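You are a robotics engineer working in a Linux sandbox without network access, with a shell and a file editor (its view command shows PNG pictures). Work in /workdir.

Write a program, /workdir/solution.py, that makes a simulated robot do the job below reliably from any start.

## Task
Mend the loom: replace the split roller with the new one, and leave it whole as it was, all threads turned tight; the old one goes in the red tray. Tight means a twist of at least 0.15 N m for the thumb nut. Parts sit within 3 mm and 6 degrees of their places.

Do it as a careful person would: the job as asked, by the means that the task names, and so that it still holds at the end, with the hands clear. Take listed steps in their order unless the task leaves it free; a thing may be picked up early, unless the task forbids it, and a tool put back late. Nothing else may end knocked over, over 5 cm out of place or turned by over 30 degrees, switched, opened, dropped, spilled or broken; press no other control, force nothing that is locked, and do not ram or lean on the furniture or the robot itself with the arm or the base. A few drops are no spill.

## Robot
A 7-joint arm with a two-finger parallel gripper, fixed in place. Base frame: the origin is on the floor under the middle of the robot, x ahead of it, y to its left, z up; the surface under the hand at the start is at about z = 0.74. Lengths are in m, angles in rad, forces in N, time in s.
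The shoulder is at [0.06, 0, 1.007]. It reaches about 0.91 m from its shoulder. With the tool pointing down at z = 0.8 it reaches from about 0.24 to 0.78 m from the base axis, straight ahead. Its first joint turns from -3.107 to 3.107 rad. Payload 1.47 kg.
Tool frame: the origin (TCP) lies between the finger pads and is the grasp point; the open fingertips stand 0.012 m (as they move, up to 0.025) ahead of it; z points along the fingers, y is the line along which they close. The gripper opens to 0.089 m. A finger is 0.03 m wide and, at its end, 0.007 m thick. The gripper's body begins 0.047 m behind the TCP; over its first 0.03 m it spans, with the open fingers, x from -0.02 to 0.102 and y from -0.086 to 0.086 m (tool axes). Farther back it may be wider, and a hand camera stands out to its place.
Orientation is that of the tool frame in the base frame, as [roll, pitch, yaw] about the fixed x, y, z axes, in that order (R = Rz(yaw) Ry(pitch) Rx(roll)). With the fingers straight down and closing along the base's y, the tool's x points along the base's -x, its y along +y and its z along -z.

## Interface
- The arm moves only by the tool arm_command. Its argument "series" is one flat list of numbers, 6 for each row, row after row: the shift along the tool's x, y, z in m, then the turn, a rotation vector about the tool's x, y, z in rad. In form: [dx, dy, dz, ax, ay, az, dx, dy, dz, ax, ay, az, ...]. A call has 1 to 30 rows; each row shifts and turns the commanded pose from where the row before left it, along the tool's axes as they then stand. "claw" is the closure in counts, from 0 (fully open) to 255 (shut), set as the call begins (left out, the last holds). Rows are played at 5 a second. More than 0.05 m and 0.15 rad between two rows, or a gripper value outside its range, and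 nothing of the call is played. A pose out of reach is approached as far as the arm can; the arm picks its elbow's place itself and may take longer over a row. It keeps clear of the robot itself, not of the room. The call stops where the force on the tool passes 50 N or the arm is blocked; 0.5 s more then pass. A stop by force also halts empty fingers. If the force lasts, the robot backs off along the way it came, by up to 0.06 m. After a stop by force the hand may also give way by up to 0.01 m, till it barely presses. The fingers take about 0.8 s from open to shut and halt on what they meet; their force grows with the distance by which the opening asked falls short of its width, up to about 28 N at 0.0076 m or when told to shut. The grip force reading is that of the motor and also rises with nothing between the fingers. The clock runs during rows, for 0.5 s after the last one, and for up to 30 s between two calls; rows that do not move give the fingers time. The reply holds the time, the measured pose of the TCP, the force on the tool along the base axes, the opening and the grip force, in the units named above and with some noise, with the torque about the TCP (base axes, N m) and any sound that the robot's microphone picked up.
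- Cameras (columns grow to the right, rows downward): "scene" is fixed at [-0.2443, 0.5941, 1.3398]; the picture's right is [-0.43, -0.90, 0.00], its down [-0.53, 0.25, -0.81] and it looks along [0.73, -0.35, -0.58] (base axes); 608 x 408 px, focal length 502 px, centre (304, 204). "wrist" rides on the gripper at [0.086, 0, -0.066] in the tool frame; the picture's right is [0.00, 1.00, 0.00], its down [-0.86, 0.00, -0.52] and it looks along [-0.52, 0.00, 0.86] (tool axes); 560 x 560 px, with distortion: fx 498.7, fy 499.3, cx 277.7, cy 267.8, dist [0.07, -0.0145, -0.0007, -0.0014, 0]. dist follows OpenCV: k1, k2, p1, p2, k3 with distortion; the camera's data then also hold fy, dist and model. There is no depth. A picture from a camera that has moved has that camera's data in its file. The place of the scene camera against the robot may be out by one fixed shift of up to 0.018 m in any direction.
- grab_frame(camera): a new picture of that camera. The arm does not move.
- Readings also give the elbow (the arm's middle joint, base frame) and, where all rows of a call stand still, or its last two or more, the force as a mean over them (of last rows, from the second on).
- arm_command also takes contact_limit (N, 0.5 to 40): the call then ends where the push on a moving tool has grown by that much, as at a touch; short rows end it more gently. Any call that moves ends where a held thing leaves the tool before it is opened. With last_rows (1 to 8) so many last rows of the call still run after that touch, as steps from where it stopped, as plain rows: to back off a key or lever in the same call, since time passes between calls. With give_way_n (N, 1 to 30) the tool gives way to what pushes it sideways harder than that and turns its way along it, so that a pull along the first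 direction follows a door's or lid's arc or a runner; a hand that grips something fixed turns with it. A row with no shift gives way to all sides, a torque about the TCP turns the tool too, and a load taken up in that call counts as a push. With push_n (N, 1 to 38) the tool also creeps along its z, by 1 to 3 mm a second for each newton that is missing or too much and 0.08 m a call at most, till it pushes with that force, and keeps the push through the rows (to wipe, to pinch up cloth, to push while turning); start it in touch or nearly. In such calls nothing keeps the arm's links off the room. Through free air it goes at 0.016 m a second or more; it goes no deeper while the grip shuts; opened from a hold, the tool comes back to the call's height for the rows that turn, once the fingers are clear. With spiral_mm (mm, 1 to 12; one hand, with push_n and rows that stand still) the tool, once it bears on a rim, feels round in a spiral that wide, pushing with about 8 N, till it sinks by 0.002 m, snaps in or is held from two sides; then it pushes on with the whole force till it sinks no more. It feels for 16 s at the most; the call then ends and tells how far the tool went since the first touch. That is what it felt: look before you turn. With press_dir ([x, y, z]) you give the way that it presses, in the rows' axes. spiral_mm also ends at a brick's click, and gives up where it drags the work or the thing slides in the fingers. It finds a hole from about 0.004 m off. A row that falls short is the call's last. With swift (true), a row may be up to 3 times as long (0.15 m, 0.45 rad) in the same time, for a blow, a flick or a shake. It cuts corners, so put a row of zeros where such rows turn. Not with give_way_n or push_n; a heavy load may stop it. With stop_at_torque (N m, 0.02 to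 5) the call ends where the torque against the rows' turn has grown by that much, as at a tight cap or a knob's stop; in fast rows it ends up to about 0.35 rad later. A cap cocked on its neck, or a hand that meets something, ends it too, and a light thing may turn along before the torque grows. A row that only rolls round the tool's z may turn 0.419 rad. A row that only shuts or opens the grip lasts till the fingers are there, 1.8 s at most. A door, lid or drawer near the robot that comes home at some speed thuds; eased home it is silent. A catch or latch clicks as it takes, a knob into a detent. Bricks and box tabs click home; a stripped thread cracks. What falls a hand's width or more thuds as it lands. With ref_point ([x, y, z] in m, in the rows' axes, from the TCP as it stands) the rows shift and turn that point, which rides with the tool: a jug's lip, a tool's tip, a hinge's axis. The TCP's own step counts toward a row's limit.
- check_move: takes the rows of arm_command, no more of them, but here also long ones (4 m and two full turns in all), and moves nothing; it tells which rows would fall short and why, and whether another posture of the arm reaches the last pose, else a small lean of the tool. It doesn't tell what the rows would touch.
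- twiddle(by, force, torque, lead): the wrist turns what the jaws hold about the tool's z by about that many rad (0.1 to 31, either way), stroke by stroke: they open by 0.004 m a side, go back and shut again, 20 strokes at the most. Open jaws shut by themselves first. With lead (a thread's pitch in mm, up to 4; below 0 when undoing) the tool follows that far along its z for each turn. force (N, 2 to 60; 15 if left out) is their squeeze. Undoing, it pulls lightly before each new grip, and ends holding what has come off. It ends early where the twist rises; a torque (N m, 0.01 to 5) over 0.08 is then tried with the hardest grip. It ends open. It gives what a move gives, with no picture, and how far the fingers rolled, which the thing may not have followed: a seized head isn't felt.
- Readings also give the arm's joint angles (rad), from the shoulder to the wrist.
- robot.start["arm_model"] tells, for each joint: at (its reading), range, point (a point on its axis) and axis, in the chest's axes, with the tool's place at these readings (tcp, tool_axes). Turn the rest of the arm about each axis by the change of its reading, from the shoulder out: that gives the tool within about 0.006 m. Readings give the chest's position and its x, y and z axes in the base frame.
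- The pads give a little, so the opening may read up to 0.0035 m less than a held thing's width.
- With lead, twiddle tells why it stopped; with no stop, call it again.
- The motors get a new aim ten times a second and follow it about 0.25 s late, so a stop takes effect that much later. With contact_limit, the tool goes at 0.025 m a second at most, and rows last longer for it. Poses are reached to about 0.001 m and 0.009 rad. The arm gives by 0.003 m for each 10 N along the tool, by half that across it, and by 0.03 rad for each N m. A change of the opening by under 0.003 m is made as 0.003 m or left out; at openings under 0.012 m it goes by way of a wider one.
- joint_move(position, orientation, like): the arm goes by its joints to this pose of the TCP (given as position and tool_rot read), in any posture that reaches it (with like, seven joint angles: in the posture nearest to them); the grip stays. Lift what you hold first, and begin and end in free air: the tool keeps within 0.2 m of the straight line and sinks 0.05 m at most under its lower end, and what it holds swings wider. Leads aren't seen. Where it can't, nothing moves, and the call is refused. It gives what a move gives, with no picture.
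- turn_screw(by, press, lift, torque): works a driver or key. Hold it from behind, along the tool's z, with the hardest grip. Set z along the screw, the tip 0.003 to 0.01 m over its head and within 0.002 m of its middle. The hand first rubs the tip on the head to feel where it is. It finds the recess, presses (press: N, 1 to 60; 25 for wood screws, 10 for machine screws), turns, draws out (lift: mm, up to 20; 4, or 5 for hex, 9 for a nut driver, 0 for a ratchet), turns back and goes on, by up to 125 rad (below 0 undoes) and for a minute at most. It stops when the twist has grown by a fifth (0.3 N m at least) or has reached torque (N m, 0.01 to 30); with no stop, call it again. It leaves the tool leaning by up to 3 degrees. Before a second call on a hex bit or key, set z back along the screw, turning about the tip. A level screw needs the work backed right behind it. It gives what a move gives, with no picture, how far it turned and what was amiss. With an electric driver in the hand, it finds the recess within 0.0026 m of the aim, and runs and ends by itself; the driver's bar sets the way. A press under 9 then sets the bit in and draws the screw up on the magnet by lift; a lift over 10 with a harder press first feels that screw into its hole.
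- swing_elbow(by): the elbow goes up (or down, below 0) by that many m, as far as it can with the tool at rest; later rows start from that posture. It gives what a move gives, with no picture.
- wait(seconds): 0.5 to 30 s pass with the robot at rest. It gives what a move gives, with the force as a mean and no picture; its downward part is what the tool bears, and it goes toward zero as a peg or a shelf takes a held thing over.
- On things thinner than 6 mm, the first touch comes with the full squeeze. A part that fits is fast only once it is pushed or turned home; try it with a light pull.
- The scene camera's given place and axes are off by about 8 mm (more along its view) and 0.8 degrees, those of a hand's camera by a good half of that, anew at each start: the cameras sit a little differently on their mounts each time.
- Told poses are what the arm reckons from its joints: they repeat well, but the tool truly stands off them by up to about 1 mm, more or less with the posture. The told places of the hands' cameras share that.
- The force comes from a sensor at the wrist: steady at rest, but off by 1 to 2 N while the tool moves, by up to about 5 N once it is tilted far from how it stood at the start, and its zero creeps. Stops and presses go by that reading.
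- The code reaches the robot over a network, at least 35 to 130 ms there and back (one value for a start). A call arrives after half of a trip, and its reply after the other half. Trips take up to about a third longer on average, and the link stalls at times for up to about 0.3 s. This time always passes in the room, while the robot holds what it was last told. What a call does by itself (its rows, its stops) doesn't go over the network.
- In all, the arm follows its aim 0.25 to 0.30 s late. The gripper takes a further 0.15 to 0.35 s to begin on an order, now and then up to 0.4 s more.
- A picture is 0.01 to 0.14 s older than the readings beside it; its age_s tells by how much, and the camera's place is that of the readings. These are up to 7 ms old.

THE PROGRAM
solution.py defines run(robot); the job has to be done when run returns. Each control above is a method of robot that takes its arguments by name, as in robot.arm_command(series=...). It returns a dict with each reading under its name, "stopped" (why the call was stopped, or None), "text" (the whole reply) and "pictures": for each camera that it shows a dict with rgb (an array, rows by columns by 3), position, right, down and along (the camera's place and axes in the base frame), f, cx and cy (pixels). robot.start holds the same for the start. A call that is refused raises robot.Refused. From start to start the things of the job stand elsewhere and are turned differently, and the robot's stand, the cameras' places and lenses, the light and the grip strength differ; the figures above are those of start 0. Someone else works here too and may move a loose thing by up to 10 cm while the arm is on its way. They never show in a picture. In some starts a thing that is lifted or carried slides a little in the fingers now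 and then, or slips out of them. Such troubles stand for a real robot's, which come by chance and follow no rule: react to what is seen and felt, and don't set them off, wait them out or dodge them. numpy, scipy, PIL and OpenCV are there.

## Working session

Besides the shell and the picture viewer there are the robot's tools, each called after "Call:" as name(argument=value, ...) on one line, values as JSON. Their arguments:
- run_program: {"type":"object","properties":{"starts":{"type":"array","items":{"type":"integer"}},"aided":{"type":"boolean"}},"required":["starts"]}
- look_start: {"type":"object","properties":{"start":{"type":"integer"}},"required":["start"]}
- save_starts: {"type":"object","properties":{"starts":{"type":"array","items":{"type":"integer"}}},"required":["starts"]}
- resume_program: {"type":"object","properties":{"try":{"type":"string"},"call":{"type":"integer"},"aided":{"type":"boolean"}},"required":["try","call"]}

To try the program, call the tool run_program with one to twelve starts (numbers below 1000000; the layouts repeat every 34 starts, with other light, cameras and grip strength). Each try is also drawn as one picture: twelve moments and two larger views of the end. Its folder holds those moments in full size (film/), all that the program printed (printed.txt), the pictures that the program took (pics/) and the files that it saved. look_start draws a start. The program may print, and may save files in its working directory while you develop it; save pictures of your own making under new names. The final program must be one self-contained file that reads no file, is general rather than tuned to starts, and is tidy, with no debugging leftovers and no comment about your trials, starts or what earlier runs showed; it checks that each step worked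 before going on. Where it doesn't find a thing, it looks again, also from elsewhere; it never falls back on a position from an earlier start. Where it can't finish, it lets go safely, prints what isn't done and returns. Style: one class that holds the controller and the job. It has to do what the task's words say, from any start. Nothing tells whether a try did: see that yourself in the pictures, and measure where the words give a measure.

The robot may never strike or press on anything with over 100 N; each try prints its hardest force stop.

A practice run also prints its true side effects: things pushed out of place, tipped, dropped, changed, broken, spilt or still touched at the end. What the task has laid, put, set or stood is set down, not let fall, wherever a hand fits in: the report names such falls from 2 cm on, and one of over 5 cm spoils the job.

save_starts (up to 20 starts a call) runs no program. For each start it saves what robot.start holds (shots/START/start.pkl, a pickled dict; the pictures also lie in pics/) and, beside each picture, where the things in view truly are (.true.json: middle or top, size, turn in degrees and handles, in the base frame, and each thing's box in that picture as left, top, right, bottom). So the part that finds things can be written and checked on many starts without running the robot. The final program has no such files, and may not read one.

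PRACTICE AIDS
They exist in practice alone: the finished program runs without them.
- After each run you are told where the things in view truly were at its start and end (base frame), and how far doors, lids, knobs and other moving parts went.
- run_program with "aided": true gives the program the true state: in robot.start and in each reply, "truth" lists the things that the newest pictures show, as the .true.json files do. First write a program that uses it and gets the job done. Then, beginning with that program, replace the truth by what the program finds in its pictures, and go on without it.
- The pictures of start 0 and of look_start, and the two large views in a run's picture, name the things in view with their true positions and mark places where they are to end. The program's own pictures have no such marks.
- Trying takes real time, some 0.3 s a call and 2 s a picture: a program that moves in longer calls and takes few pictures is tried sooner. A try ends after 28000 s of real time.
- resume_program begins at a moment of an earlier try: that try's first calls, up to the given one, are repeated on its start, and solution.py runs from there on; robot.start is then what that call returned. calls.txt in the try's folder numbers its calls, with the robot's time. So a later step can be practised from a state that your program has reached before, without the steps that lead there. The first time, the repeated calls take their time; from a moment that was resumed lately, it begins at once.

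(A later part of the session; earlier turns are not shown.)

```bash
cd /workdir; cat /tmp/bash_jobs.1000/eee164057c16/rc 2>/dev/null; ps aux | grep t22 | head; ls; wc -l src/main.py; grep -v 033_start126 a0.txt | tail -20 | cut -c1-200; grep -v 033_start126 a1.txt | tail -20 | cut -c1-200
```

```text
agent    12444  0.0  0.0   4320  2672 ?        S    20:07   0:00 grep t22
a.txt
a0.txt
a1.txt
b.txt
base.py
build.py
cal.pkl
d003.npy
drift.py
drops.py
dump.py
e36.py
e37.py
e38.py
e39.py
e40.py
e41.py
e42.py
e43.py
e44.py
e45.py
e46.py
e47.py
e48.py
ed.py
ex1.py
ex2.py
ex3.py
ex4.py
ex5.py
ex6.py
ex7.py
ex8.py
ex9.py
handview.py
lg.sh
m1.py
mkres.py
mkres2.py
o.png
o166.png
o2.png
off.py
pics
r209.py
rep.py
res.pkl
runs
sc.py
shots
show.py
solution.py
src
start0
t1.py
t10.py
t11.py
t12.py
t13.py
t14.py
t15.py
t16.py
t17.py
t18.py
t19.py
t2.py
t20.py
t21.py
t22.py
t3.py
t4.py
t5.py
t6.py
t7.py
t8.py
t9.py
tab.py
tidy1.py
tidy2.py
tidy3.py
tidy4.py
tidy5.py
tidy6.py
tidy7.py
tidy8.py
turnstat.py
view
vis.py
viz.py
wid.py
1542 src/main.py
248
033_start129 [67] old (array([371.4, 464.1, 776.3]), 0.4) new (array([371.38, 464.22, 788.25]), np.float64(179.5122472385117)) truth (array([371., 464., 779.]), 180)
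035_start131 [50] old (array([581.8, 391.1, 788.7]), 179.3) new (array([581.71, 391.85, 785.88]), np.float64(170.20974519373422)) truth (array([580., 390., 779.]), 180)
035_start132 [47] old (array([437.6, 540.2, 787.4]), 179.0) new (array([436.14, 539.06, 796.84]), np.float64(169.9464900907733)) truth (array([437., 539., 779.]), 180)
035_start132 [67] old (array([437.7, 539.9, 787.3]), 178.3) new (array([436.4 , 538.79, 796.49]), np.float64(170.47830257475036)) truth (array([437., 539., 779.]), 180)
248
```

```bash
cd /workdir; sed -n 1,420p src/main.py
```

```text
"""Mend the loom: swap its split roller for the new one and turn every thumb nut tight.

Each thing is modelled by a few blocks and cylinders. The models are fitted to the edges in the
wrist camera's pictures, and they also serve to choose grasps that are in reach and clear of the rest.
Poses are 4 x 4 matrices in the base frame. A part that can be held has its origin in the middle of
its underside (a roller: on its axis), its length along y, and is gripped along x.
"""
from collections import namedtuple
from contextlib import suppress
from itertools import chain, permutations, product
from operator import itemgetter
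from types import SimpleNamespace

import cv2
import numpy as np
from scipy.spatial.transform import Rotation

X, Y, Z = np.eye(3)
MM, DEGREE, FULL_TURN = 0.001, np.pi / 180, 2 * np.pi
SIDES = (-1, 1)
STILL = [0.0] * 6
by_score = itemgetter(0)

TABLE = 0.74
BOARD_THICKNESS = 12 * MM
LOOM_BASE = 18 * MM
LOOM_HEIGHT = 90 * MM
ROLLER_SEAT, BAR_SEAT, NUT_SEAT = np.array([[120, 0, 41], [94, 0, 62], [94, 55, 74]]) * MM
LEAFLET_LEAN = 27 * DEGREE
BEVEL = 0.2 * MM
LEAD = 1 * MM
THREAD_TURNS = 6
TIGHT = 0.23  # N m: the 0.15 asked for, and a margin for the sensor's noise
FULL_OPENING = 88.9 * MM
CAMERA_TILT = 0.545  # between the wrist camera's line of sight and the fingers
ATTEMPTS = 10


class Trouble(Exception):
    """A step did not work."""


def frame(place=(0, 0, 0), axes=np.eye(3)):
    pose = np.eye(4)
    pose[:3, :3], pose[:3, 3] = axes, place
    return pose


def turn(vector):
    return Rotation.from_rotvec(vector).as_matrix()


def turn_of(axes):
    return Rotation.from_matrix(axes).as_rotvec()


def spin(vector):
    return frame(axes=turn(vector))


def pose_of(row):
    return frame(row[:3], turn(row[3:]))


def row_of(pose):
    return np.r_[pose[:3, 3], turn_of(pose[:3, :3])]


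def inverse(pose):
    return frame(-pose[:3, 3] @ pose[:3, :3], pose[:3, :3].T)


def apply(pose, points):
    return np.asarray(points, float) @ pose[:3, :3].T + pose[:3, 3]


def lifted(pose, height):
    return frame(height * Z) @ pose


def unit(vectors):
    return vectors / (np.linalg.norm(vectors, axis=-1, keepdims=True) + 1e-12)


def wrap(angle):
    return (angle + np.pi) % FULL_TURN - np.pi


def heading(vector):
    return np.arctan2(vector[1], vector[0])


def tilt_of(pose):
    return np.arccos(np.clip(pose[2, 2], -1, 1))


def levelled(pose):
    return frame(pose[:3, 3], turn(heading(pose[:3, 0]) * Z))


def downward(yaw):
    """Axes of a tool that points down with its camera toward yaw."""
    return turn(yaw * Z) @ np.diag([1.0, -1.0, -1.0])


def lookup(image, pixels):
    pixels = np.asarray(pixels, np.float32)
    return cv2.remap(image, pixels[..., 0], pixels[..., 1], cv2.INTER_LINEAR, borderMode=cv2.BORDER_REPLICATE)


# A block, or the cylinder along the given axis that fills it.
Solid = namedtuple("Solid", "centre half axis")


def block(xs, ys, zs, axis=None):
    low, high = np.sort([xs, ys, zs]).T * MM
    return Solid((low + high) / 2, (high - low) / 2, axis)


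def post(radius, zs, x=0, y=0):
    return block((x - radius, x + radius), (y - radius, y + radius), zs, axis=2)


def shaft(radius, ys, z=0):
    return block((-radius, radius), ys, (z - radius, z + radius), axis=1)


def outline(solid, eye, spacing):
    """Points and directions of a solid's edges, and of its contour as seen from eye."""
    half, lines, points, ways = solid.half - BEVEL, [], [], []
    if solid.axis is None:
        lines = [(k, np.roll([0, a, b], k) * half) for k, a, b in product(range(3), SIDES, SIDES)]
    else:
        along, first, second = np.roll(np.eye(3), -solid.axis, axis=0)
        radius = half @ first
        angles = np.linspace(0, FULL_TURN, max(12, int(FULL_TURN * radius / spacing)), endpoint=False)
        spokes = np.outer(np.cos(angles), first) + np.outer(np.sin(angles), second)
        sight = (eye - solid.centre) * (1 - along)
        slant = min(radius / (np.linalg.norm(sight) + 1e-9), 1)
        for side in SIDES:
            points.append(radius * spokes + side * half * along)
            ways.append(np.cross(along, spokes))
            spoke = slant * unit(sight) + side * np.sqrt(1 - slant ** 2) * np.cross(along, unit(sight))
            lines.append((solid.axis, radius * spoke))
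    for k, middle in lines:
        count = int(2 * half[k] / spacing)
        points.append(middle + np.outer((np.arange(count) - (count - 1) / 2) * spacing, np.eye(3)[k]))
        ways.append(np.tile(np.eye(3)[k], (count, 1)))
    return solid.centre + np.vstack(points), np.vstack(ways)


def hides(solid, points, eye):
    """Which of the points lie behind or inside the solid as seen from eye."""
    origin, sight, half = points - solid.centre, eye - points + 1e-9, solid.half - 1.7 * BEVEL
    ends = np.array([-half - origin, half - origin]) / sight
    enter, leave = ends.min(0), ends.max(0)
    if solid.axis is not None:
        plane = np.arange(3) != solid.axis
        origin, sight = origin[:, plane], sight[:, plane]
        square = (sight ** 2).sum(1)
        middle = -(origin * sight).sum(1) / square
        spread = middle ** 2 - ((origin ** 2).sum(1) - half[plane][0] ** 2) / square
        root = np.sign(spread) * np.sqrt(abs(spread))
        enter[:, plane], leave[:, plane] = (middle - root)[:, None], (middle + root)[:, None]
    return np.maximum(enter.max(1), 0) < np.minimum(leave.min(1), 1)


def distance(solids, points):
    """Signed distance of each point from the nearest of the solids."""
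    gaps = []
    for solid in solids:
        offset = abs(points - solid.centre)
        if solid.axis is not None:
            plane = np.arange(3) != solid.axis
            offset[..., plane] = np.linalg.norm(offset[..., plane], axis=-1, keepdims=True) * [1, 0]
        beyond = offset - solid.half
        gaps.append(np.linalg.norm(np.maximum(beyond, 0), axis=-1) + np.minimum(beyond.max(-1), 0))
    return np.min(gaps, axis=0)


def filling(solids, counts):
    """A lattice of points through each solid's bounding block."""
    lattice = np.array(list(product(*(np.linspace(-1, 1, count) for count in counts))))
    return np.vstack([solid.centre + solid.half * lattice for solid in solids])


def finger_reach(opening):
    """How far the fingertips stand ahead of the TCP."""
    return np.interp(opening / MM, [26, 36, 45, 60, 89], [24.8, 24.2, 23.3, 20.8, 12]) * MM


def head_height(tilt):
    """How high the middle of a nut's head is when the nut lies on the ground at that tilt."""
    return max(12.2 * np.sin(tilt) + 4.6 * abs(np.cos(tilt)), 7 * np.sin(tilt) + 11 * np.cos(tilt)) * MM


def bar_height(tilt):
    """How high the middle of the bar's wood is when the bar stands on end or lies on its spring."""
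    return max(66 * np.sin(tilt), -12 * np.cos(tilt)) * MM


def fingers(opening, reach):
    """The blocks that make up the fingers, in the tool's frame, in pairs from the tips back."""
    half, tip = opening / 2 / MM, reach / MM
    return [block((-15, 15), (side * half, side * (half + thickness)), (tip - far, tip - near))
            for near, far, thickness in ((0, 7, 7), (7, 42, 13), (42, 52, 24), (52, 75, 38)) for side in SIDES]


def hand_points(opening, width):
    """Points of the hand, in the tool's frame, while it closes from opening to width."""
    front, links = 42 + opening / 2 / MM, 72 + opening / 6 / MM
    palm = [block((-20, 102), (-front, front), (-77, -47)), block((-20, 20), (-links, links), (-77, -47))]
    back = [block((-57, -20), (-20, 20), (-130, -70)), block((-40, 40), (-52, 52), (-130, -77)),
            block((-48, 48), (-56, 56), (-230, -130))]
    opened, closed = (fingers(gap, finger_reach(width)) for gap in (opening, width))
    tips = closed[:2] + opened[:4]
    return np.vstack([filling(tips, (11, 5, 3)), filling(opened[2:], (5, 3, 4)),
                      filling(palm, (10, 10, 4)), filling(back, (7, 8, 7))])


# The things' shapes, in mm. A cheek of the loom is made of three stretches, the low one being the slot for a roller.
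CHEEK = (((64, 114.5), 62), ((114.5, 125.5), 36), ((125.5, 148), 62))
SHAPES = {
    "frame": [block((-148, 148), (-64, 64), (0, 18))]
    + [block(end * np.array(xs), (46 * side, 64 * side), (18, top))
       for end, side, (xs, top) in product(SIDES, SIDES, CHEEK)]
    + [post(3, (62, 83), 94 * end, 55 * side) for end, side in product(SIDES, SIDES)],
    "bar": [block((-8, 8), (-44, 44), (0, 12)), shaft(3, (-34, 34), 15)]
    + [block((-32, 32), (44 * side, 66 * side), (0, 12)) for side in SIDES]
    + [post(3.6, (11, 12), 0, 55 * side) for side in SIDES],
    "nut": [post(7, (0, 6.5)), post(12.7, (6.5, 15.5)), post(3, (15, 16))],
    "roller": [shaft(14, (-43.5, 43.5)), shaft(14, (-1.7, 1.7)), shaft(5, (-64, -43.5)), shaft(5, (43.5, 64))],
    "tray": [block((-50, 50), (-85, 85), (0, 4))]
    + [block((47 * side, 50 * side), (-85, 85), (4, 22)) for side in SIDES]
    + [block((-47, 47), (82 * side, 85 * side), (4, 22)) for side in SIDES],
    "board": [block((-340, 340), (-150, 150), (-12, 0)), block((-334, 334), (-144, 144), (-1, 0))],
}
EXTENTS = {kind: np.max([abs(solid.centre) + solid.half for solid in SHAPES[kind]], axis=0) for kind in SHAPES}
# The tray is smoothly rounded: only the straight stretches of its rim show as edges.
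OUTLINES = {**SHAPES, "tray": [block((47 * side, 50 * side), (-77, 77), (21, 22)) for side in SIDES]
            + [block((-42, 42), (82 * side, 85 * side), (21, 22)) for side in SIDES]}

# level: height of the telling cross-section; red, yellow: ranges of log(R / G) and log(G / B).
Look = namedtuple("Look", "level red yellow")
LOOKS = {
    "bar": Look(11 * MM, (0.18, 0.6), (0.05, 0.6)),
    "nut": Look(11 * MM, (-0.05, 0.7), (0.55, 3)),
    "roller": Look(0, (-0.05, 0.33), (-0.05, 0.6)),
    "tray": Look(21 * MM, (0.55, 3), (-0.3, 0.5)),
    "board": Look(0, (-1, -0.03), (-0.2, 0.6)),
}
# Brightness counts for less than hue in an edge, since shadows and wood grain change mainly the former.
CONTRAST = np.array([[0.3, 0.3, 0.3], [1.0, -1.0, 0.0], [0.4, 0.4, -0.8]], np.float32).T

# level: height of the gripped spot; rest: height of the origin over what the part lies on;
# entry: height over its seat at which the part first meets the loom; depths: how far the fingertips pass the spot.
Handling = namedtuple("Handling", "width level rest entry depths pitches offsets")
HANDLING = {
    "bar": Handling(16 * MM, 6 * MM, 0, 21 * MM, (3.5,), (0, 6, 14, -14, 24, -24), (0, -18, 18)),
    "nut": Handling(25 * MM, 11 * MM, 0, 3 * MM, (7.5,), (0, 6, 10, 14, -14, 20, 30), (0, 6, -6)),
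    "roller": Handling(28 * MM, 0, 14 * MM, 35 * MM, (9, 6, 4), (0, 8, -8, 16, -16, 24, 32), (0, -16, 16)),
}
# Tilts, in degrees, at which a part stays by itself, and those at which a nut is let go on its way back to upright.
RESTS = {"bar": (0, 90, 180), "nut": (0, 52, 90, 180), "roller": (0,)}
NUT_STAGES = (0, 52, 106)
# Turns the bar over so that only its spring changes sides.
OVERTURN = frame(12 * MM * Z, turn(np.pi * Y))
Grip = namedtuple("Grip", "cost pose opening")
# Steps back from a grip: till the fingers are clear of the part, and till the camera sees it well.
CLEAR, HOVER = frame(-25 * MM * Z), frame(-60 * MM * Z)
# Where to try, round the place that the pictures give, till a part goes in.
PROBES = [1.1 * MM * np.array([x, y, 0]) for a, b in ((0, 1), (1, 1), (0, 2), (1, 2), (2, 1))
          for x, y in ((0, 0), (a, b), (-a, -b), (b, -a), (-b, a))]
# Ways to turn a nut, in degrees: how far the hand leans to gain reach, and the sweep of one stroke.
STROKES = ((0, 240), (6, 135), (10, 135), (14, 135), (14, 90), (20, 90))


class LoomMender:
    """Holds what is known of the scene, and sees, moves and does the job by it."""

    def __init__(self, robot):
        self.robot = robot
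        self.reading = robot.start
        self.aim = self.tool()
        self.mount = inverse(self.aim) @ self.told_camera(robot.start["pictures"]["wrist"])
        self.camera_error = np.eye(4)
        arm = robot.start["arm_model"]
        joints, last_axis = np.array(arm["point"]), np.array(arm["axis"][6])
        hand = np.array(arm["tcp"]) - joints[5]
        self.shoulder = joints[1] + robot.start["chest position"]
        self.arm_length = np.linalg.norm(joints[3] - joints[1]) + np.linalg.norm(joints[5] - joints[3])
        self.hand_length, self.hand_offset = abs(hand @ last_axis), np.linalg.norm(np.cross(hand, last_axis))
        self.parts, self.failed = [], []
        self.board = self.loom = self.tray = self.old = self.new = self.end = None
        self.bars, self.nuts = {}, {}
        self.held = self.in_hand = self.grip = self.stud = None
        self.idle_torque = 0.0

    # ---------------------------------------------------------------- the scene

    def add(self, name, kind, pose=None, seat=None):
        """Enters a part; one that sits in the loom has a seat, its pose in the loom's frame."""
        pose = pose if seat is None else self.loom.pose @ seat
        part = SimpleNamespace(name=name, kind=kind, pose=pose, seat=seat, home=seat, lost=False)
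        self.parts.append(part)
        return part

    def others(self, *parts):
        return [other for other in self.parts if other.pose is not None and all(other is not part for part in parts)]

    def assembly(self):
        return [self.loom] + [part for part in self.parts if part.seat is not None]

    def felt(self):
        return self.loom.pose[2, 3] if self.loom else TABLE + BOARD_THICKNESS

    def room(self, points, parts, enough=30 * MM):
        """Least distance of the points from the parts, or enough if they are farther off than that."""
        gap = enough
        for part in parts:
            local, solids = apply(inverse(part.pose), points), SHAPES[part.kind]
            near = local[np.all(abs(local) < EXTENTS[part.kind] + enough, axis=1)]
            if len(near):
                gap = min(gap, distance(solids, near).min())
        return gap

    def clearance(self, points, enough, *ignored):
        """Least distance of the points from the things, the table and the leaflet that leans back behind them."""
        to_board = inverse(self.board.pose)
        foot = max([0.17] + [apply(to_board @ part.pose, filling(SHAPES["roller"], (2, 2, 2)))[:, 1].max()
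                             for part in self.others(self.held) if part.kind == "roller"])
        height = points[:, 2] - self.felt() + BOARD_THICKNESS
        leaflet = (foot - apply(to_board, points)[:, 1]) * np.cos(LEAFLET_LEAN) + height * np.sin(LEAFLET_LEAN)
        return min(height.min(), leaflet.min(), self.room(points, self.others(*ignored), enough))

    # ---------------------------------------------------------------- pictures

    def told_camera(self, picture):
        axes = np.array([picture[name] for name in ("right", "down", "along")]).T
        return frame(picture["position"], Rotation.from_matrix(axes).as_matrix())

    def view_of(self, picture):
        told = self.told_camera(picture)
        return SimpleNamespace(rgb=cv2.GaussianBlur(picture["rgb"].astype(np.float32), (0, 0), 0.9), lens=picture,
                               told=told, tool=told @ inverse(self.mount), opening=self.reading["grip_width"])

    def snap(self):
        return self.view_of(self.robot.grab_frame(camera="wrist")["pictures"]["wrist"])

    def camera(self, view):
        return view.told @ self.camera_error

    def project(self, view, points, camera=None):
        local = apply(inverse(self.camera(view) if camera is None else camera), points)
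        x, y = np.moveaxis(local[..., :2] / np.maximum(local[..., 2:], 0.01), -1, 0)
        k1, k2, p1, p2, k3 = view.lens["dist"]
        square = np.minimum(x * x + y * y, 1)
        radial = 1 + square * (k1 + square * (k2 + square * k3))
        column = x * radial + 2 * p1 * x * y + p2 * (square + 2 * x * x)
        row = y * radial + 2 * p2 * x * y + p1 * (square + 2 * y * y)
        return np.stack([column * view.lens["f"] + view.lens["cx"], row * view.lens["fy"] + view.lens["cy"]], -1)

    def in_picture(self, view, pixels):
        return np.all((pixels > 3) & (pixels < np.array(view.rgb.shape[1::-1]) - 4), axis=-1)

    def visible(self, view, points, parts):
        """Which points are in the picture and hidden by neither the parts nor the fingers."""
        seen = self.in_picture(view, self.project(view, points))
        own = fingers(view.opening, finger_reach(view.opening))
        own = [solid._replace(half=solid.half + 1.5 * MM) for solid in own]
        for pose, solids in [(part.pose, SHAPES[part.kind]) for part in parts] + [(view.tool, own)]:
            local, eye = apply(inverse(pose), points), apply(inverse(pose), self.camera(view)[:3, 3])
            for solid in solids:
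                seen[seen] = ~hides(solid, local[seen], eye)
        return seen

    def edges(self, view, parts):
        """Points and directions of the parts' edges that should show in the picture."""
        eye, points, ways = self.camera(view)[:3, 3], [], []
        for part in parts:
            spacing = {"nut": 1.5, "board": 8}.get(part.kind, 3) * MM
            for solid in OUTLINES[part.kind]:
                local, way = outline(solid, apply(inverse(part.pose), eye), spacing)
                points.append(apply(part.pose, local))
                ways.append(way @ part.pose[:3, :3].T)
        points, ways = np.vstack(points), np.vstack(ways)
        keep = self.visible(view, points, parts + self.others(self.board, *parts))
        keep &= abs((ways * unit(points - eye)).sum(1)) < 0.95
        return points[keep], ways[keep]

    def matches(self, view, points, ways, tolerance, shift):
        """For each edge point: the nearest edge in the picture, its normal, and how good the match is (0 to 1).

        With shift, all points first move together, by up to that many pixels, to where they fit best.
        """
        reach = max(shift, int(2 * tolerance)) + 2
        pixels = self.project(view, points)
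        along = unit(self.project(view, points + MM * ways) - pixels)
        across = along[:, ::-1] * [1, -1]
        lines = pixels[:, None] + np.arange(-reach - 2, reach + 3)[:, None] * across[:, None]
        colours = sum(lookup(view.rgb, lines + k * along[:, None]) for k in (-1.5, 0, 1.5)) / 3
        strength = np.linalg.norm((colours[:, 2:] - colours[:, :-2]) @ CONTRAST, axis=2)
        strength /= colours.mean((1, 2))[:, None] + 40
        steps = range(-shift, shift + 1, 1 + shift // 60)
        shifts = [move for move in product(steps, steps) if np.hypot(*move) <= shift]
        shifted = np.rint(across @ np.transpose(shifts)).astype(int)
        scores = np.take_along_axis(strength / (strength + 0.1), shifted + reach + 1, axis=1).sum(0)
        left, middle, right = strength[:, :-2], strength[:, 1:-1], strength[:, 2:]
        peaks = np.clip((right - left) / np.maximum(4 * middle - 2 * left - 2 * right, 1e-6), -1, 1)
        offsets = np.arange(-reach, reach + 1) + peaks
        quality = (middle >= np.maximum(left, right)) * middle ** 2 / (middle ** 2 + 0.08 ** 2)
        quality = quality * np.exp(-0.5 * ((offsets - shifted[:, [np.argmax(scores)]]) / tolerance) ** 2)
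        best = np.arange(len(points)), np.argmax(quality, axis=1)
        return pixels + across * offsets[best][:, None], across, quality[best]

    def fit(self, views, parts, slack, shift=12, camera_slack=STILL):
        """Moves the parts as one body till their edges lie on those in the pictures; returns how well they do.

        slack tells how far off the first part may be along and about its levelled axes, camera_slack the same
        for the camera on its mount.
```

```bash
cd /workdir; kill -- -12084; sed -n 420,800p src/main.py
```

```text
        for the camera on its mount.
        """
        pivot, starts, first_error = levelled(parts[0].pose), [part.pose for part in parts], self.camera_error
        slack, state = np.r_[slack, camera_slack], np.zeros(12)
        free = np.flatnonzero(slack)

        def motion(state):
            return pivot @ pose_of(state[:6]) @ inverse(pivot)

        def misses(state):
            moved, error = motion(state), first_error @ pose_of(state[6:])
            return np.concatenate([
                ((self.project(view, apply(moved, points), view.told @ error) - found) * across).sum(1)
                for view, points, found, across, _ in pairs])

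        for number, tolerance in enumerate((4, 3, 3, 2, 2, 1.5, 1.5, 1.2)):
            sighted, back = [(view, *self.edges(view, parts)) for view in views], inverse(motion(state))
            pairs = [(view, apply(back, points), *self.matches(view, points, ways, tolerance, shift * (number < 2)))
                     for view, points, ways in sighted if len(points) > 20]
            if not pairs:
                return 0.0
            weights = quality = np.concatenate([pair[-1] for pair in pairs])
            miss = misses(state)
            slopes = np.array([misses(state + 1e-5 * np.eye(12)[k]) - miss for k in free]).T * slack[free] / 1e-5
            for _ in range(5):
                weighted = slopes.T * weights / 4
                pull = weighted @ miss + state[free] / slack[free]
                change = -np.linalg.solve(weighted @ slopes + np.eye(len(free)), pull)
                weights = quality / (1 + (2 * (miss + slopes @ change) / tolerance) ** 2)
            state[free] += change * slack[free]
            self.camera_error = first_error @ pose_of(state[6:])
            for part, start in zip(parts, starts):
                part.pose = motion(state) @ start
        return quality.mean()

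    def coloured(self, rgb, kind):
        logs, look = np.log(rgb + 8), LOOKS[kind]
        red, yellow = logs[..., 0] - logs[..., 1], logs[..., 1] - logs[..., 2]
        return (look.red[0] < red) & (red < look.red[1]) & (look.yellow[0] < yellow) & (yellow < look.yellow[1])

    def colour_share(self, view, part):
        """The share of the part's cross-section that shows in its colour."""
        solids = SHAPES[part.kind]
        local = filling(solids, (6, 6, 1)) * [1, 1, 0] + LOOKS[part.kind].level * Z
        points = apply(part.pose, local[distance(solids, local) < -0.5 * MM])
        points = points[self.visible(view, points, self.others(part, self.board))]
        if not len(points):
            return 0.0
        return self.coloured(lookup(view.rgb, self.project(view, points)[None]), part.kind).mean()

    def has_ring(self, view, roller):
        """Whether the brass ring, which is poor in blue, shows round the roller's middle."""
        angles = np.linspace(-0.8, 0.8, 11)
        arcs = [np.c_[14 * np.sin(angles), np.full(11, y), 14 * np.cos(angles)] * MM for y in range(-8, 9)]
        blue = lookup(view.rgb, self.project(view, apply(roller.pose, arcs)))[..., 2] + 8
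        return np.median(np.minimum(blue[:-10], blue[10:]) / blue[5:-5], axis=1).max() > 1.15

    def has_spring(self, view, bar):
        """Whether the steel spring, which is bluer than the wood beside it, shows along the bar."""
        lines = [[(x, y, z) for y in range(-30, 31)] for x, z in ((0, 16), (-6, 12), (6, 12))]
        colours = lookup(view.rgb, self.project(view, apply(bar.pose, np.array(lines) * MM))).mean(1) + 8
        blue = colours[:, 2] / colours[:, 0]
        return blue[0] > 1.1 * blue[1:].min()

    def confirm(self, views, part, slack, shift=12):
        """Fits a single part; if the pictures do not bear it out, it is left where it was and 0 is returned."""
        before = part.pose
        support = self.fit(views, [part], slack, shift)
        if support > 0.33 and self.colour_share(views[-1], part) > 0.4:
            return support
        part.pose = before
        return 0.0

    def guesses(self, view, kind, height, count=3, roll=0):
        """Level poses at that height, best first, at which the kind's outline and colour suit a picture from above.

        With roll, the outline is that of a part which is rolled so far about its length, and looks narrower.
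        """
        level, cell, size, camera = LOOKS[kind].level, 1.5 * MM, 190, self.camera(view)
        middle = camera[:3, 3] + camera[:3, 2] * (height + level - camera[2, 3]) / camera[2, 2]
        ticks = np.arange(-size, size + 1) * cell
        grid = np.stack([*np.meshgrid(ticks, ticks), np.zeros((len(ticks),) * 2)], -1)
        pixels = self.project(view, middle + grid)
        plan, inside = lookup(view.rgb, pixels), self.in_picture(view, pixels)
        down, right = np.gradient(plan @ CONTRAST, axis=(0, 1))
        field = ((right + 1j * down) ** 2).sum(-1) / (plan.mean(-1) + 40) ** 2
        field *= inside / (abs(field) + 0.04 ** 2)
        real, imaginary = (cv2.GaussianBlur(np.float32(layer), (0, 0), 0.8) for layer in (field.real, field.imag))
        colour = self.coloured(plan, kind) & inside
        eye, known = camera[:3, 3], [part for part in self.others() if part.kind == kind]
        colour[colour] = self.visible(view, eye + 2 * (middle + grid[colour] - eye), known)
        colour = colour.astype(np.float32)
        section = [solid._replace(half=solid.half + Z) for solid in SHAPES[kind]
                   if solid.axis != 1 and abs(solid.centre[2] - level) < solid.half[2]] or SHAPES[kind]
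        extent = int(max(np.linalg.norm(abs(solid.centre[:2]) + solid.half[:2]) for solid in section) / cell) + 3
        patch = grid[size - extent:size + extent + 1, size - extent:size + extent + 1]
        yaws, scores = np.arange(0, 1 if kind == "nut" else 180, 3) * DEGREE, []
        for yaw in yaws:
            gap = distance(section, patch @ turn(yaw * Z) / [np.cos(roll), 1, 1]) / cell
            down, right = np.gradient(gap)
            rim = np.exp(-gap ** 2) * (right + 1j * down) ** 2
            edge = (cv2.filter2D(real, -1, rim.real) + cv2.filter2D(imaginary, -1, rim.imag)) / abs(rim).sum()
            scores.append(edge * cv2.filter2D(colour, -1, (gap < 0) / (gap < 0).sum()))
        best, which, poses = np.max(scores, axis=0), np.argmax(scores, axis=0), []
        while len(poses) < count and best.max() > 0.1:
            spot = np.unravel_index(np.argmax(best), best.shape)
            poses.append(frame(middle + grid[spot] - level * Z, turn(yaws[which[spot]] * Z)))
            best[np.linalg.norm(grid - grid[spot], axis=-1) < 15 * MM] = 0
        return poses

    def postures(self, kind, pose):
        """The poses, about a level one, in which a part of that kind may have come to rest."""
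        if kind == "nut":
            tilts = (0, 26, 52, 71, 90, 112, 134, 156, 180)
            angles = [(yaw, -tilt, 0) for tilt in tilts for yaw in range(0, 360 if tilt % 180 else 1, 30)]
        else:
            pitches = [0] if kind == "tray" else range(-48, 49, 12)
            rolls = range(-72, 73, 18) if kind == "bar" else [0]
            angles = [(0, pitch, roll) for pitch, roll in product(pitches, rolls) if abs(pitch) + abs(roll) < 85]
        middle = frame(LOOKS[kind].level * Z)
        return [pose @ middle @ frame(axes=axes) @ inverse(middle)
                for axes in Rotation.from_euler("ZXY", angles, degrees=True).as_matrix()]

    def likeness(self, views, part, pose, shift):
        """A quick measure of how well the pictures show the part in about that pose."""
        part.pose, qualities = pose, [np.zeros(30 * len(views))]
        for view in views:
            points, ways = self.edges(view, [part])
            if len(points) > 20:
                qualities.append(self.matches(view, points, ways, 2, shift)[2])
        return np.concatenate(qualities).mean()

    def readings(self, views, part, seeds, shift):
        """The poses, each with its support, that the pictures bear out for a part near one of the level seeds."""
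        postures = [pose for seed in seeds for pose in self.postures(part.kind, seed)]
        postures.sort(key=lambda pose: -self.likeness(views, part, pose, shift))
        height = 20 * MM if len(views) > 1 else 3 * MM
        slack = [10 * MM, 10 * MM, height, 0.15 * (part.kind != "tray"), 0.15 * (part.kind == "bar"), 0.15]
        found = []
        for part.pose in postures[:10]:
            support = self.confirm(views, part, slack, shift)
            if support:
                if part.kind == "bar" and not self.has_spring(views[-1], part):
                    part.pose = part.pose @ OVERTURN
                self.bed_down(part)
                support = (support + self.confirm(views, part, self.slack(part), shift=2)) / 2
                ringless = part.kind == "roller" and not any(self.has_ring(view, part) for view in views)
                if not ringless and not self.buried(part):
                    found.append((support, part.pose))
        return found

    def recognise(self, views, part):
        """Searches pictures, the last one from above, for a loose part; gives it the pose that fits best, or None."""
        def near(pose, shift):
            middle = frame(LOOKS[part.kind].level * Z)
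            return self.readings(views, part, [levelled(pose @ middle) @ inverse(middle)], shift)

        last, part.pose, stereo = part.pose, None, len(views) > 1
        heights = [0] if part.kind == "tray" else HANDLING[part.kind].rest + np.array([0, 18, 40, 65]) * MM
        seeds = [pose for height in heights for pose in self.guesses(views[-1], part.kind, self.felt() + height)]
        hints = [last] if stereo else []
        if part.kind == "bar" and not stereo:
            hints = self.guesses(views[-1], "bar", self.felt() + 35 * MM, roll=50 * DEGREE)
        found = self.readings(views, part, seeds, 22 if stereo else 5)
        for hint in hints:
            found += near(hint, 22 if stereo else 12)
        if found and stereo and part.kind == "nut":
            # A nut looks much the same from all sides: its tilt shows best once its place is known.
            found += near(max(found, key=by_score)[1], 8)
        part.pose = max([(0.42, None)] + found, key=by_score)[1]
        return part.pose is not None

    def buried(self, part):
        """Whether the part would lie well inside another thing."""
        points = filling(SHAPES[part.kind], (3, 5, 3))
        points = apply(part.pose, points[distance(SHAPES[part.kind], points) < BEVEL])
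        over_table = points[:, 2].min() - self.felt() + BOARD_THICKNESS
        return min(over_table, self.room(points, self.others(part))) < -5 * MM

    def bed_down(self, part):
        """Lays a part that is seen nearly at rest on the felt, the table or the loom's base exactly there."""
        middle, rest = frame(LOOKS[part.kind].level * Z), LOOKS[part.kind].level
        pose, tilt = part.pose @ middle, tilt_of(part.pose)
        if part.kind == "nut":
            if abs(self.rest_of(part) * DEGREE - tilt) < 0.2:
                tilt = self.rest_of(part) * DEGREE
            pose = frame(pose[:3, 3], turn((heading(pose[:3, 2]) - np.pi / 2) * Z) @ turn(-tilt * X))
            part.pose, rest = pose @ inverse(middle), head_height(tilt)
        elif tilt < 0.05 and part.kind != "roller":
            pose = levelled(pose)
        else:
            return
        for height in self.felt() + rest + np.array([0, -BOARD_THICKNESS, LOOM_BASE]):
            if abs(pose[2, 3] - height) < 3.5 * MM:
                part.pose = lifted(pose, height - pose[2, 3]) @ inverse(middle)

    def rest_of(self, part):
        return min(RESTS[part.kind], key=lambda tilt: abs(tilt * DEGREE - tilt_of(part.pose)))

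    def slack(self, part):
        """How far a loose part may be off; a roller also rests askew, on a batten or over the board's edge."""
        askew = part.kind == "roller"
        return [8 * MM, 8 * MM, (1.5 if askew else 0.1) * MM, 0.01 * askew, 0, 0.1]

    # ---------------------------------------------------------------- moving

    def tool(self):
        return frame(self.reading["position"], Rotation.from_euler("xyz", self.reading["tool_rot"]).as_matrix())

    def outward(self, point):
        return heading(point - self.shoulder)

    def wrist(self, pose):
        """Where the wrist joint is with the tool at this pose; it stands off the tool's axis toward the shoulder."""
        flange = pose[:3, 3] - self.hand_length * pose[:3, 2]
        return flange + self.hand_offset * unit(np.cross(pose[:3, 2], np.cross(self.shoulder - flange, pose[:3, 2])))

    def spare_reach(self, pose):
        """How much the arm could still stretch, or fold, with the tool at this pose."""
        span = np.linalg.norm(self.wrist(pose) - self.shoulder)
        return min(self.arm_length - span, span - 0.22)

    def play(self, rows, **options):
        """Plays rows of any number; tells whether all ran. Raises Trouble if a held part gets lost."""
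        done, start, wanted = True, self.aim, self.aim
        for first in range(0, len(rows), 30):
            series = []
            for row in rows[first:first + 30]:
                # The arm takes four decimals: what a row loses by that is made up in the next.
                wanted = wanted @ pose_of(np.array(row))
                rounded = row_of(inverse(self.aim) @ wanted).round(4)
                self.aim = self.aim @ pose_of(rounded)
                series += rounded.tolist()
            self.reading = self.robot.arm_command(series=series, **options)
            lag = self.lag()
            if self.reading["stopped"] or np.linalg.norm(lag[:3]) > 5 * MM or np.linalg.norm(lag[3:]) > 0.04:
                # After a touch the arm's aim stays on the line of the rows; after other stops it is where the tool is.
                way = unit((self.aim - start)[:3, 3])
                on_line = frame(way * (way @ (self.tool() - start)[:3, 3])) @ start
                touched = "force on the tool changed" in str(self.reading["stopped"])
                self.aim, done = on_line if touched else self.tool(), False
                break
        if self.held:
            self.held.pose = self.tool() @ self.in_hand
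            if self.reading["grip_width"] < 2.5 * MM:
                part, self.held = self.held, None
                part.lost = True
                raise Trouble(f"the {part.name} slipped out of the fingers")
        return done

    def coordinates(self, pose, roll=0.0):
        """Place, lean and yaw of a tool pose; the yaw is counted on as the last joint, now at roll, would turn."""
        lean = unit(np.cross(-Z, pose[:3, 2])) * np.arccos(np.clip(-pose[2, 2], -1, 1))
        near = self.outward(pose[:3, 3]) - roll
        return np.r_[pose[:3, 3], lean, near + wrap(heading(turn(-lean) @ pose[:3, 0]) - near)]

    def rows_through(self, goals, stride=0.03):
        """Rows that lead straight from goal to goal and come to rest at each corner."""
        here, rows = self.coordinates(self.aim, self.reading["joint angles"][6]), []
        for goal in goals:
            there = self.coordinates(goal)
            if np.allclose(goal[:3, :3], turn(here[3:6]) @ downward(here[6]), atol=0.2):
                there[6] = here[6] + wrap(there[6] - here[6])
            change = there - here
            length = max(np.linalg.norm(change[:3]) / stride, (np.linalg.norm(change[3:6]) + abs(change[6])) / 0.14)
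            if length > 0.2 or goal is goals[-1]:
                poses = [frame(c[:3], turn(c[3:6]) @ downward(c[6])) for c in np.linspace(here, there, int(length) + 2)]
                rows += [STILL] * bool(rows) + [row_of(inverse(a) @ b) for a, b in zip(poses, poses[1:])]
                here = there
        return rows

    def lag(self):
        return row_of(inverse(self.aim) @ self.tool())

    def move(self, *goals, stride=0.03, **options):
        """Goes through free air. A small miss there corrects the reckoning slowly, a lasting large one at once."""
        if not self.play(self.rows_through(goals, stride), **options):
            raise Trouble(f"the arm did not arrive: {self.reading['stopped'] or 'out of reach'}")
        if np.linalg.norm(self.lag()[:3]) > 2 * MM:
            self.play([STILL])
        if np.linalg.norm(self.lag()[:3]) > 2 * MM:
            self.aim = self.tool()
            self.play(self.rows_through(goals[-1:]))
        self.aim = self.aim @ pose_of(self.lag() / 6)

    def pulled_in(self, pose):
        """This pose or, if it is out of reach, one a little nearer to the robot."""
        inward = unit((self.shoulder - pose[:3, 3]) * [1, 1, 0])
        poses = [frame(step * inward) @ pose for step in np.arange(0, 60, 3) * MM]
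        return max(poses, key=lambda pose: min(self.spare_reach(pose), 8 * MM))

    def hand_and_load(self):
        """Points of the hand and of what it holds, in the tool's frame."""
        points = hand_points(self.reading["grip_width"], 0)
        if self.held:
            points = np.vstack([points, apply(self.in_hand, filling(SHAPES[self.held.kind], (3, 9, 3)))])
        return points

    def raised(self, pose):
        """The nearest pose in reach above this one at which the hand and its load pass over all things."""
        tops = [part.pose[2, 3] + abs(part.pose[2, :3]) @ EXTENTS[part.kind]
                for part in self.others(self.held) if part.seat is None and not part.lost]
        height = max([self.felt() + LOOM_HEIGHT] + tops) + 15 * MM
        return self.pulled_in(lifted(pose, max(0, height - apply(pose, self.hand_and_load())[:, 2].min())))

    def early_descent(self, goal):
        """The first pose on the way to the goal from which the rest of the way is clear at the goal's height."""
        back, points, first = (self.aim - goal)[:3, 3] * [1, 1, 0], self.hand_and_load(), goal
        for pose in [frame(share * back) @ goal for share in np.linspace(0, 1, 21)]:
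            if min(self.spare_reach(pose), self.clearance(apply(pose, points), 10 * MM, self.held)) < 9 * MM:
                break
            first = pose
        return first

    def travel(self, goal, low=False, **options):
        """Goes to the goal over all things; with low, it comes down as early as it can."""
        descent = self.early_descent(goal) if low else goal
        self.move(self.raised(self.aim), self.raised(descent), descent, goal, **options)

    def straighten(self):
        """Takes the arm, high over the table, to a posture with its rolling joints far from their stops."""
        self.play(self.rows_through([lifted(self.raised(self.aim), 0.08)]))
        yaw = float(self.outward(self.aim[:3, 3]))
        place = np.r_[self.shoulder[:2] + 0.5 * turn(yaw * Z)[:2, 0], self.felt() + 0.32]
        with suppress(self.robot.Refused):
            self.reading = self.robot.joint_move(position=place.tolist(), orientation=[np.pi, 0, yaw],
                                                 like=[yaw, 0.2, 0, 1.6, 0, 1.3, 0])
        self.aim = self.tool()

    def unwind(self):
        """Raises an elbow that has drifted aside, and straightens an arm that has wound itself up."""
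        def drift():
            return abs(np.array(self.reading["joint angles"])[[2, 4]]).max()

        if drift() > 0.5:
            self.reading = self.robot.swing_elbow(by=0.2)
        if drift() > 1.4:
            self.straighten()

    def claw(self, opening):
        return int(round(255 * (1 - opening / FULL_OPENING)))

    def feel(self, goal, stride, limit=3.0):
        """Moves gently toward goal; tells whether something stood in the way, so that a second try got no farther."""
        way = unit(goal[:3, 3] - self.aim[:3, 3])
        for _ in range(5):
            before = self.tool()
            if self.play(self.rows_through([goal], stride), contact_limit=limit):
                return False
            if (self.tool() - before)[:3, 3] @ way < 0.4 * MM:
                break
        return True

    def look(self, target, range_=0.42, yaw=None, tilt=CAMERA_TILT):
        """Aims the camera at a point, with the hand leaning as little as the reach allows, and takes a picture."""
        sideways = unit(np.cross(target - self.shoulder, Z))
        yaw = self.outward(target) if yaw is None else yaw
        for more, lean in product((0, 0.06, 0.12), sorted(np.arange(-0.6, 0.9, 0.04), key=abs)):
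            axes = turn(lean * sideways) @ downward(yaw) @ turn(tilt * Y)
            pose = frame(target - axes @ apply(self.mount, (range_ + more) * Z), axes)
            if self.spare_reach(pose) > 0.02 and self.clearance(apply(pose, hand_points(FULL_OPENING, 0)), 0.03) > 0.02:
                self.move(self.raised(self.aim), pose, pose, claw=0)
                return self.snap()
        raise Trouble("there is no pose in reach from which to look")

    # ---------------------------------------------------------------- finding

    def find_board(self):
        """Places the green board roughly, by the scene camera, with its y pointing away from the robot."""
        picture = self.robot.start["pictures"]["scene"]
        for _ in range(3):
            rgb = cv2.GaussianBlur(picture["rgb"].astype(np.float32), (0, 0), 1.2)
            green = np.log(rgb + 8) @ [-0.65, 1, -0.35] * (rgb.max(2) < 235)
            mask = (green > np.percentile(green, [50, 97]).mean()).astype(np.uint8)
            mask = cv2.morphologyEx(mask, cv2.MORPH_OPEN, np.ones((3, 3)))
            _, labels, stats, _ = cv2.connectedComponentsWithStats(mask)
            areas = np.r_[0, stats[1:, cv2.CC_STAT_AREA]]
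            rows, columns = np.nonzero(areas[labels] > 0.08 * areas.max())
            rays = np.c_[columns - picture["cx"], rows - picture["cy"], np.full(len(rows), picture["f"])]
            rays = rays @ self.told_camera(picture)[:3, :3].T
            points = picture["position"] + rays * (self.felt() - picture["position"][2]) / rays[:, 2:]
```

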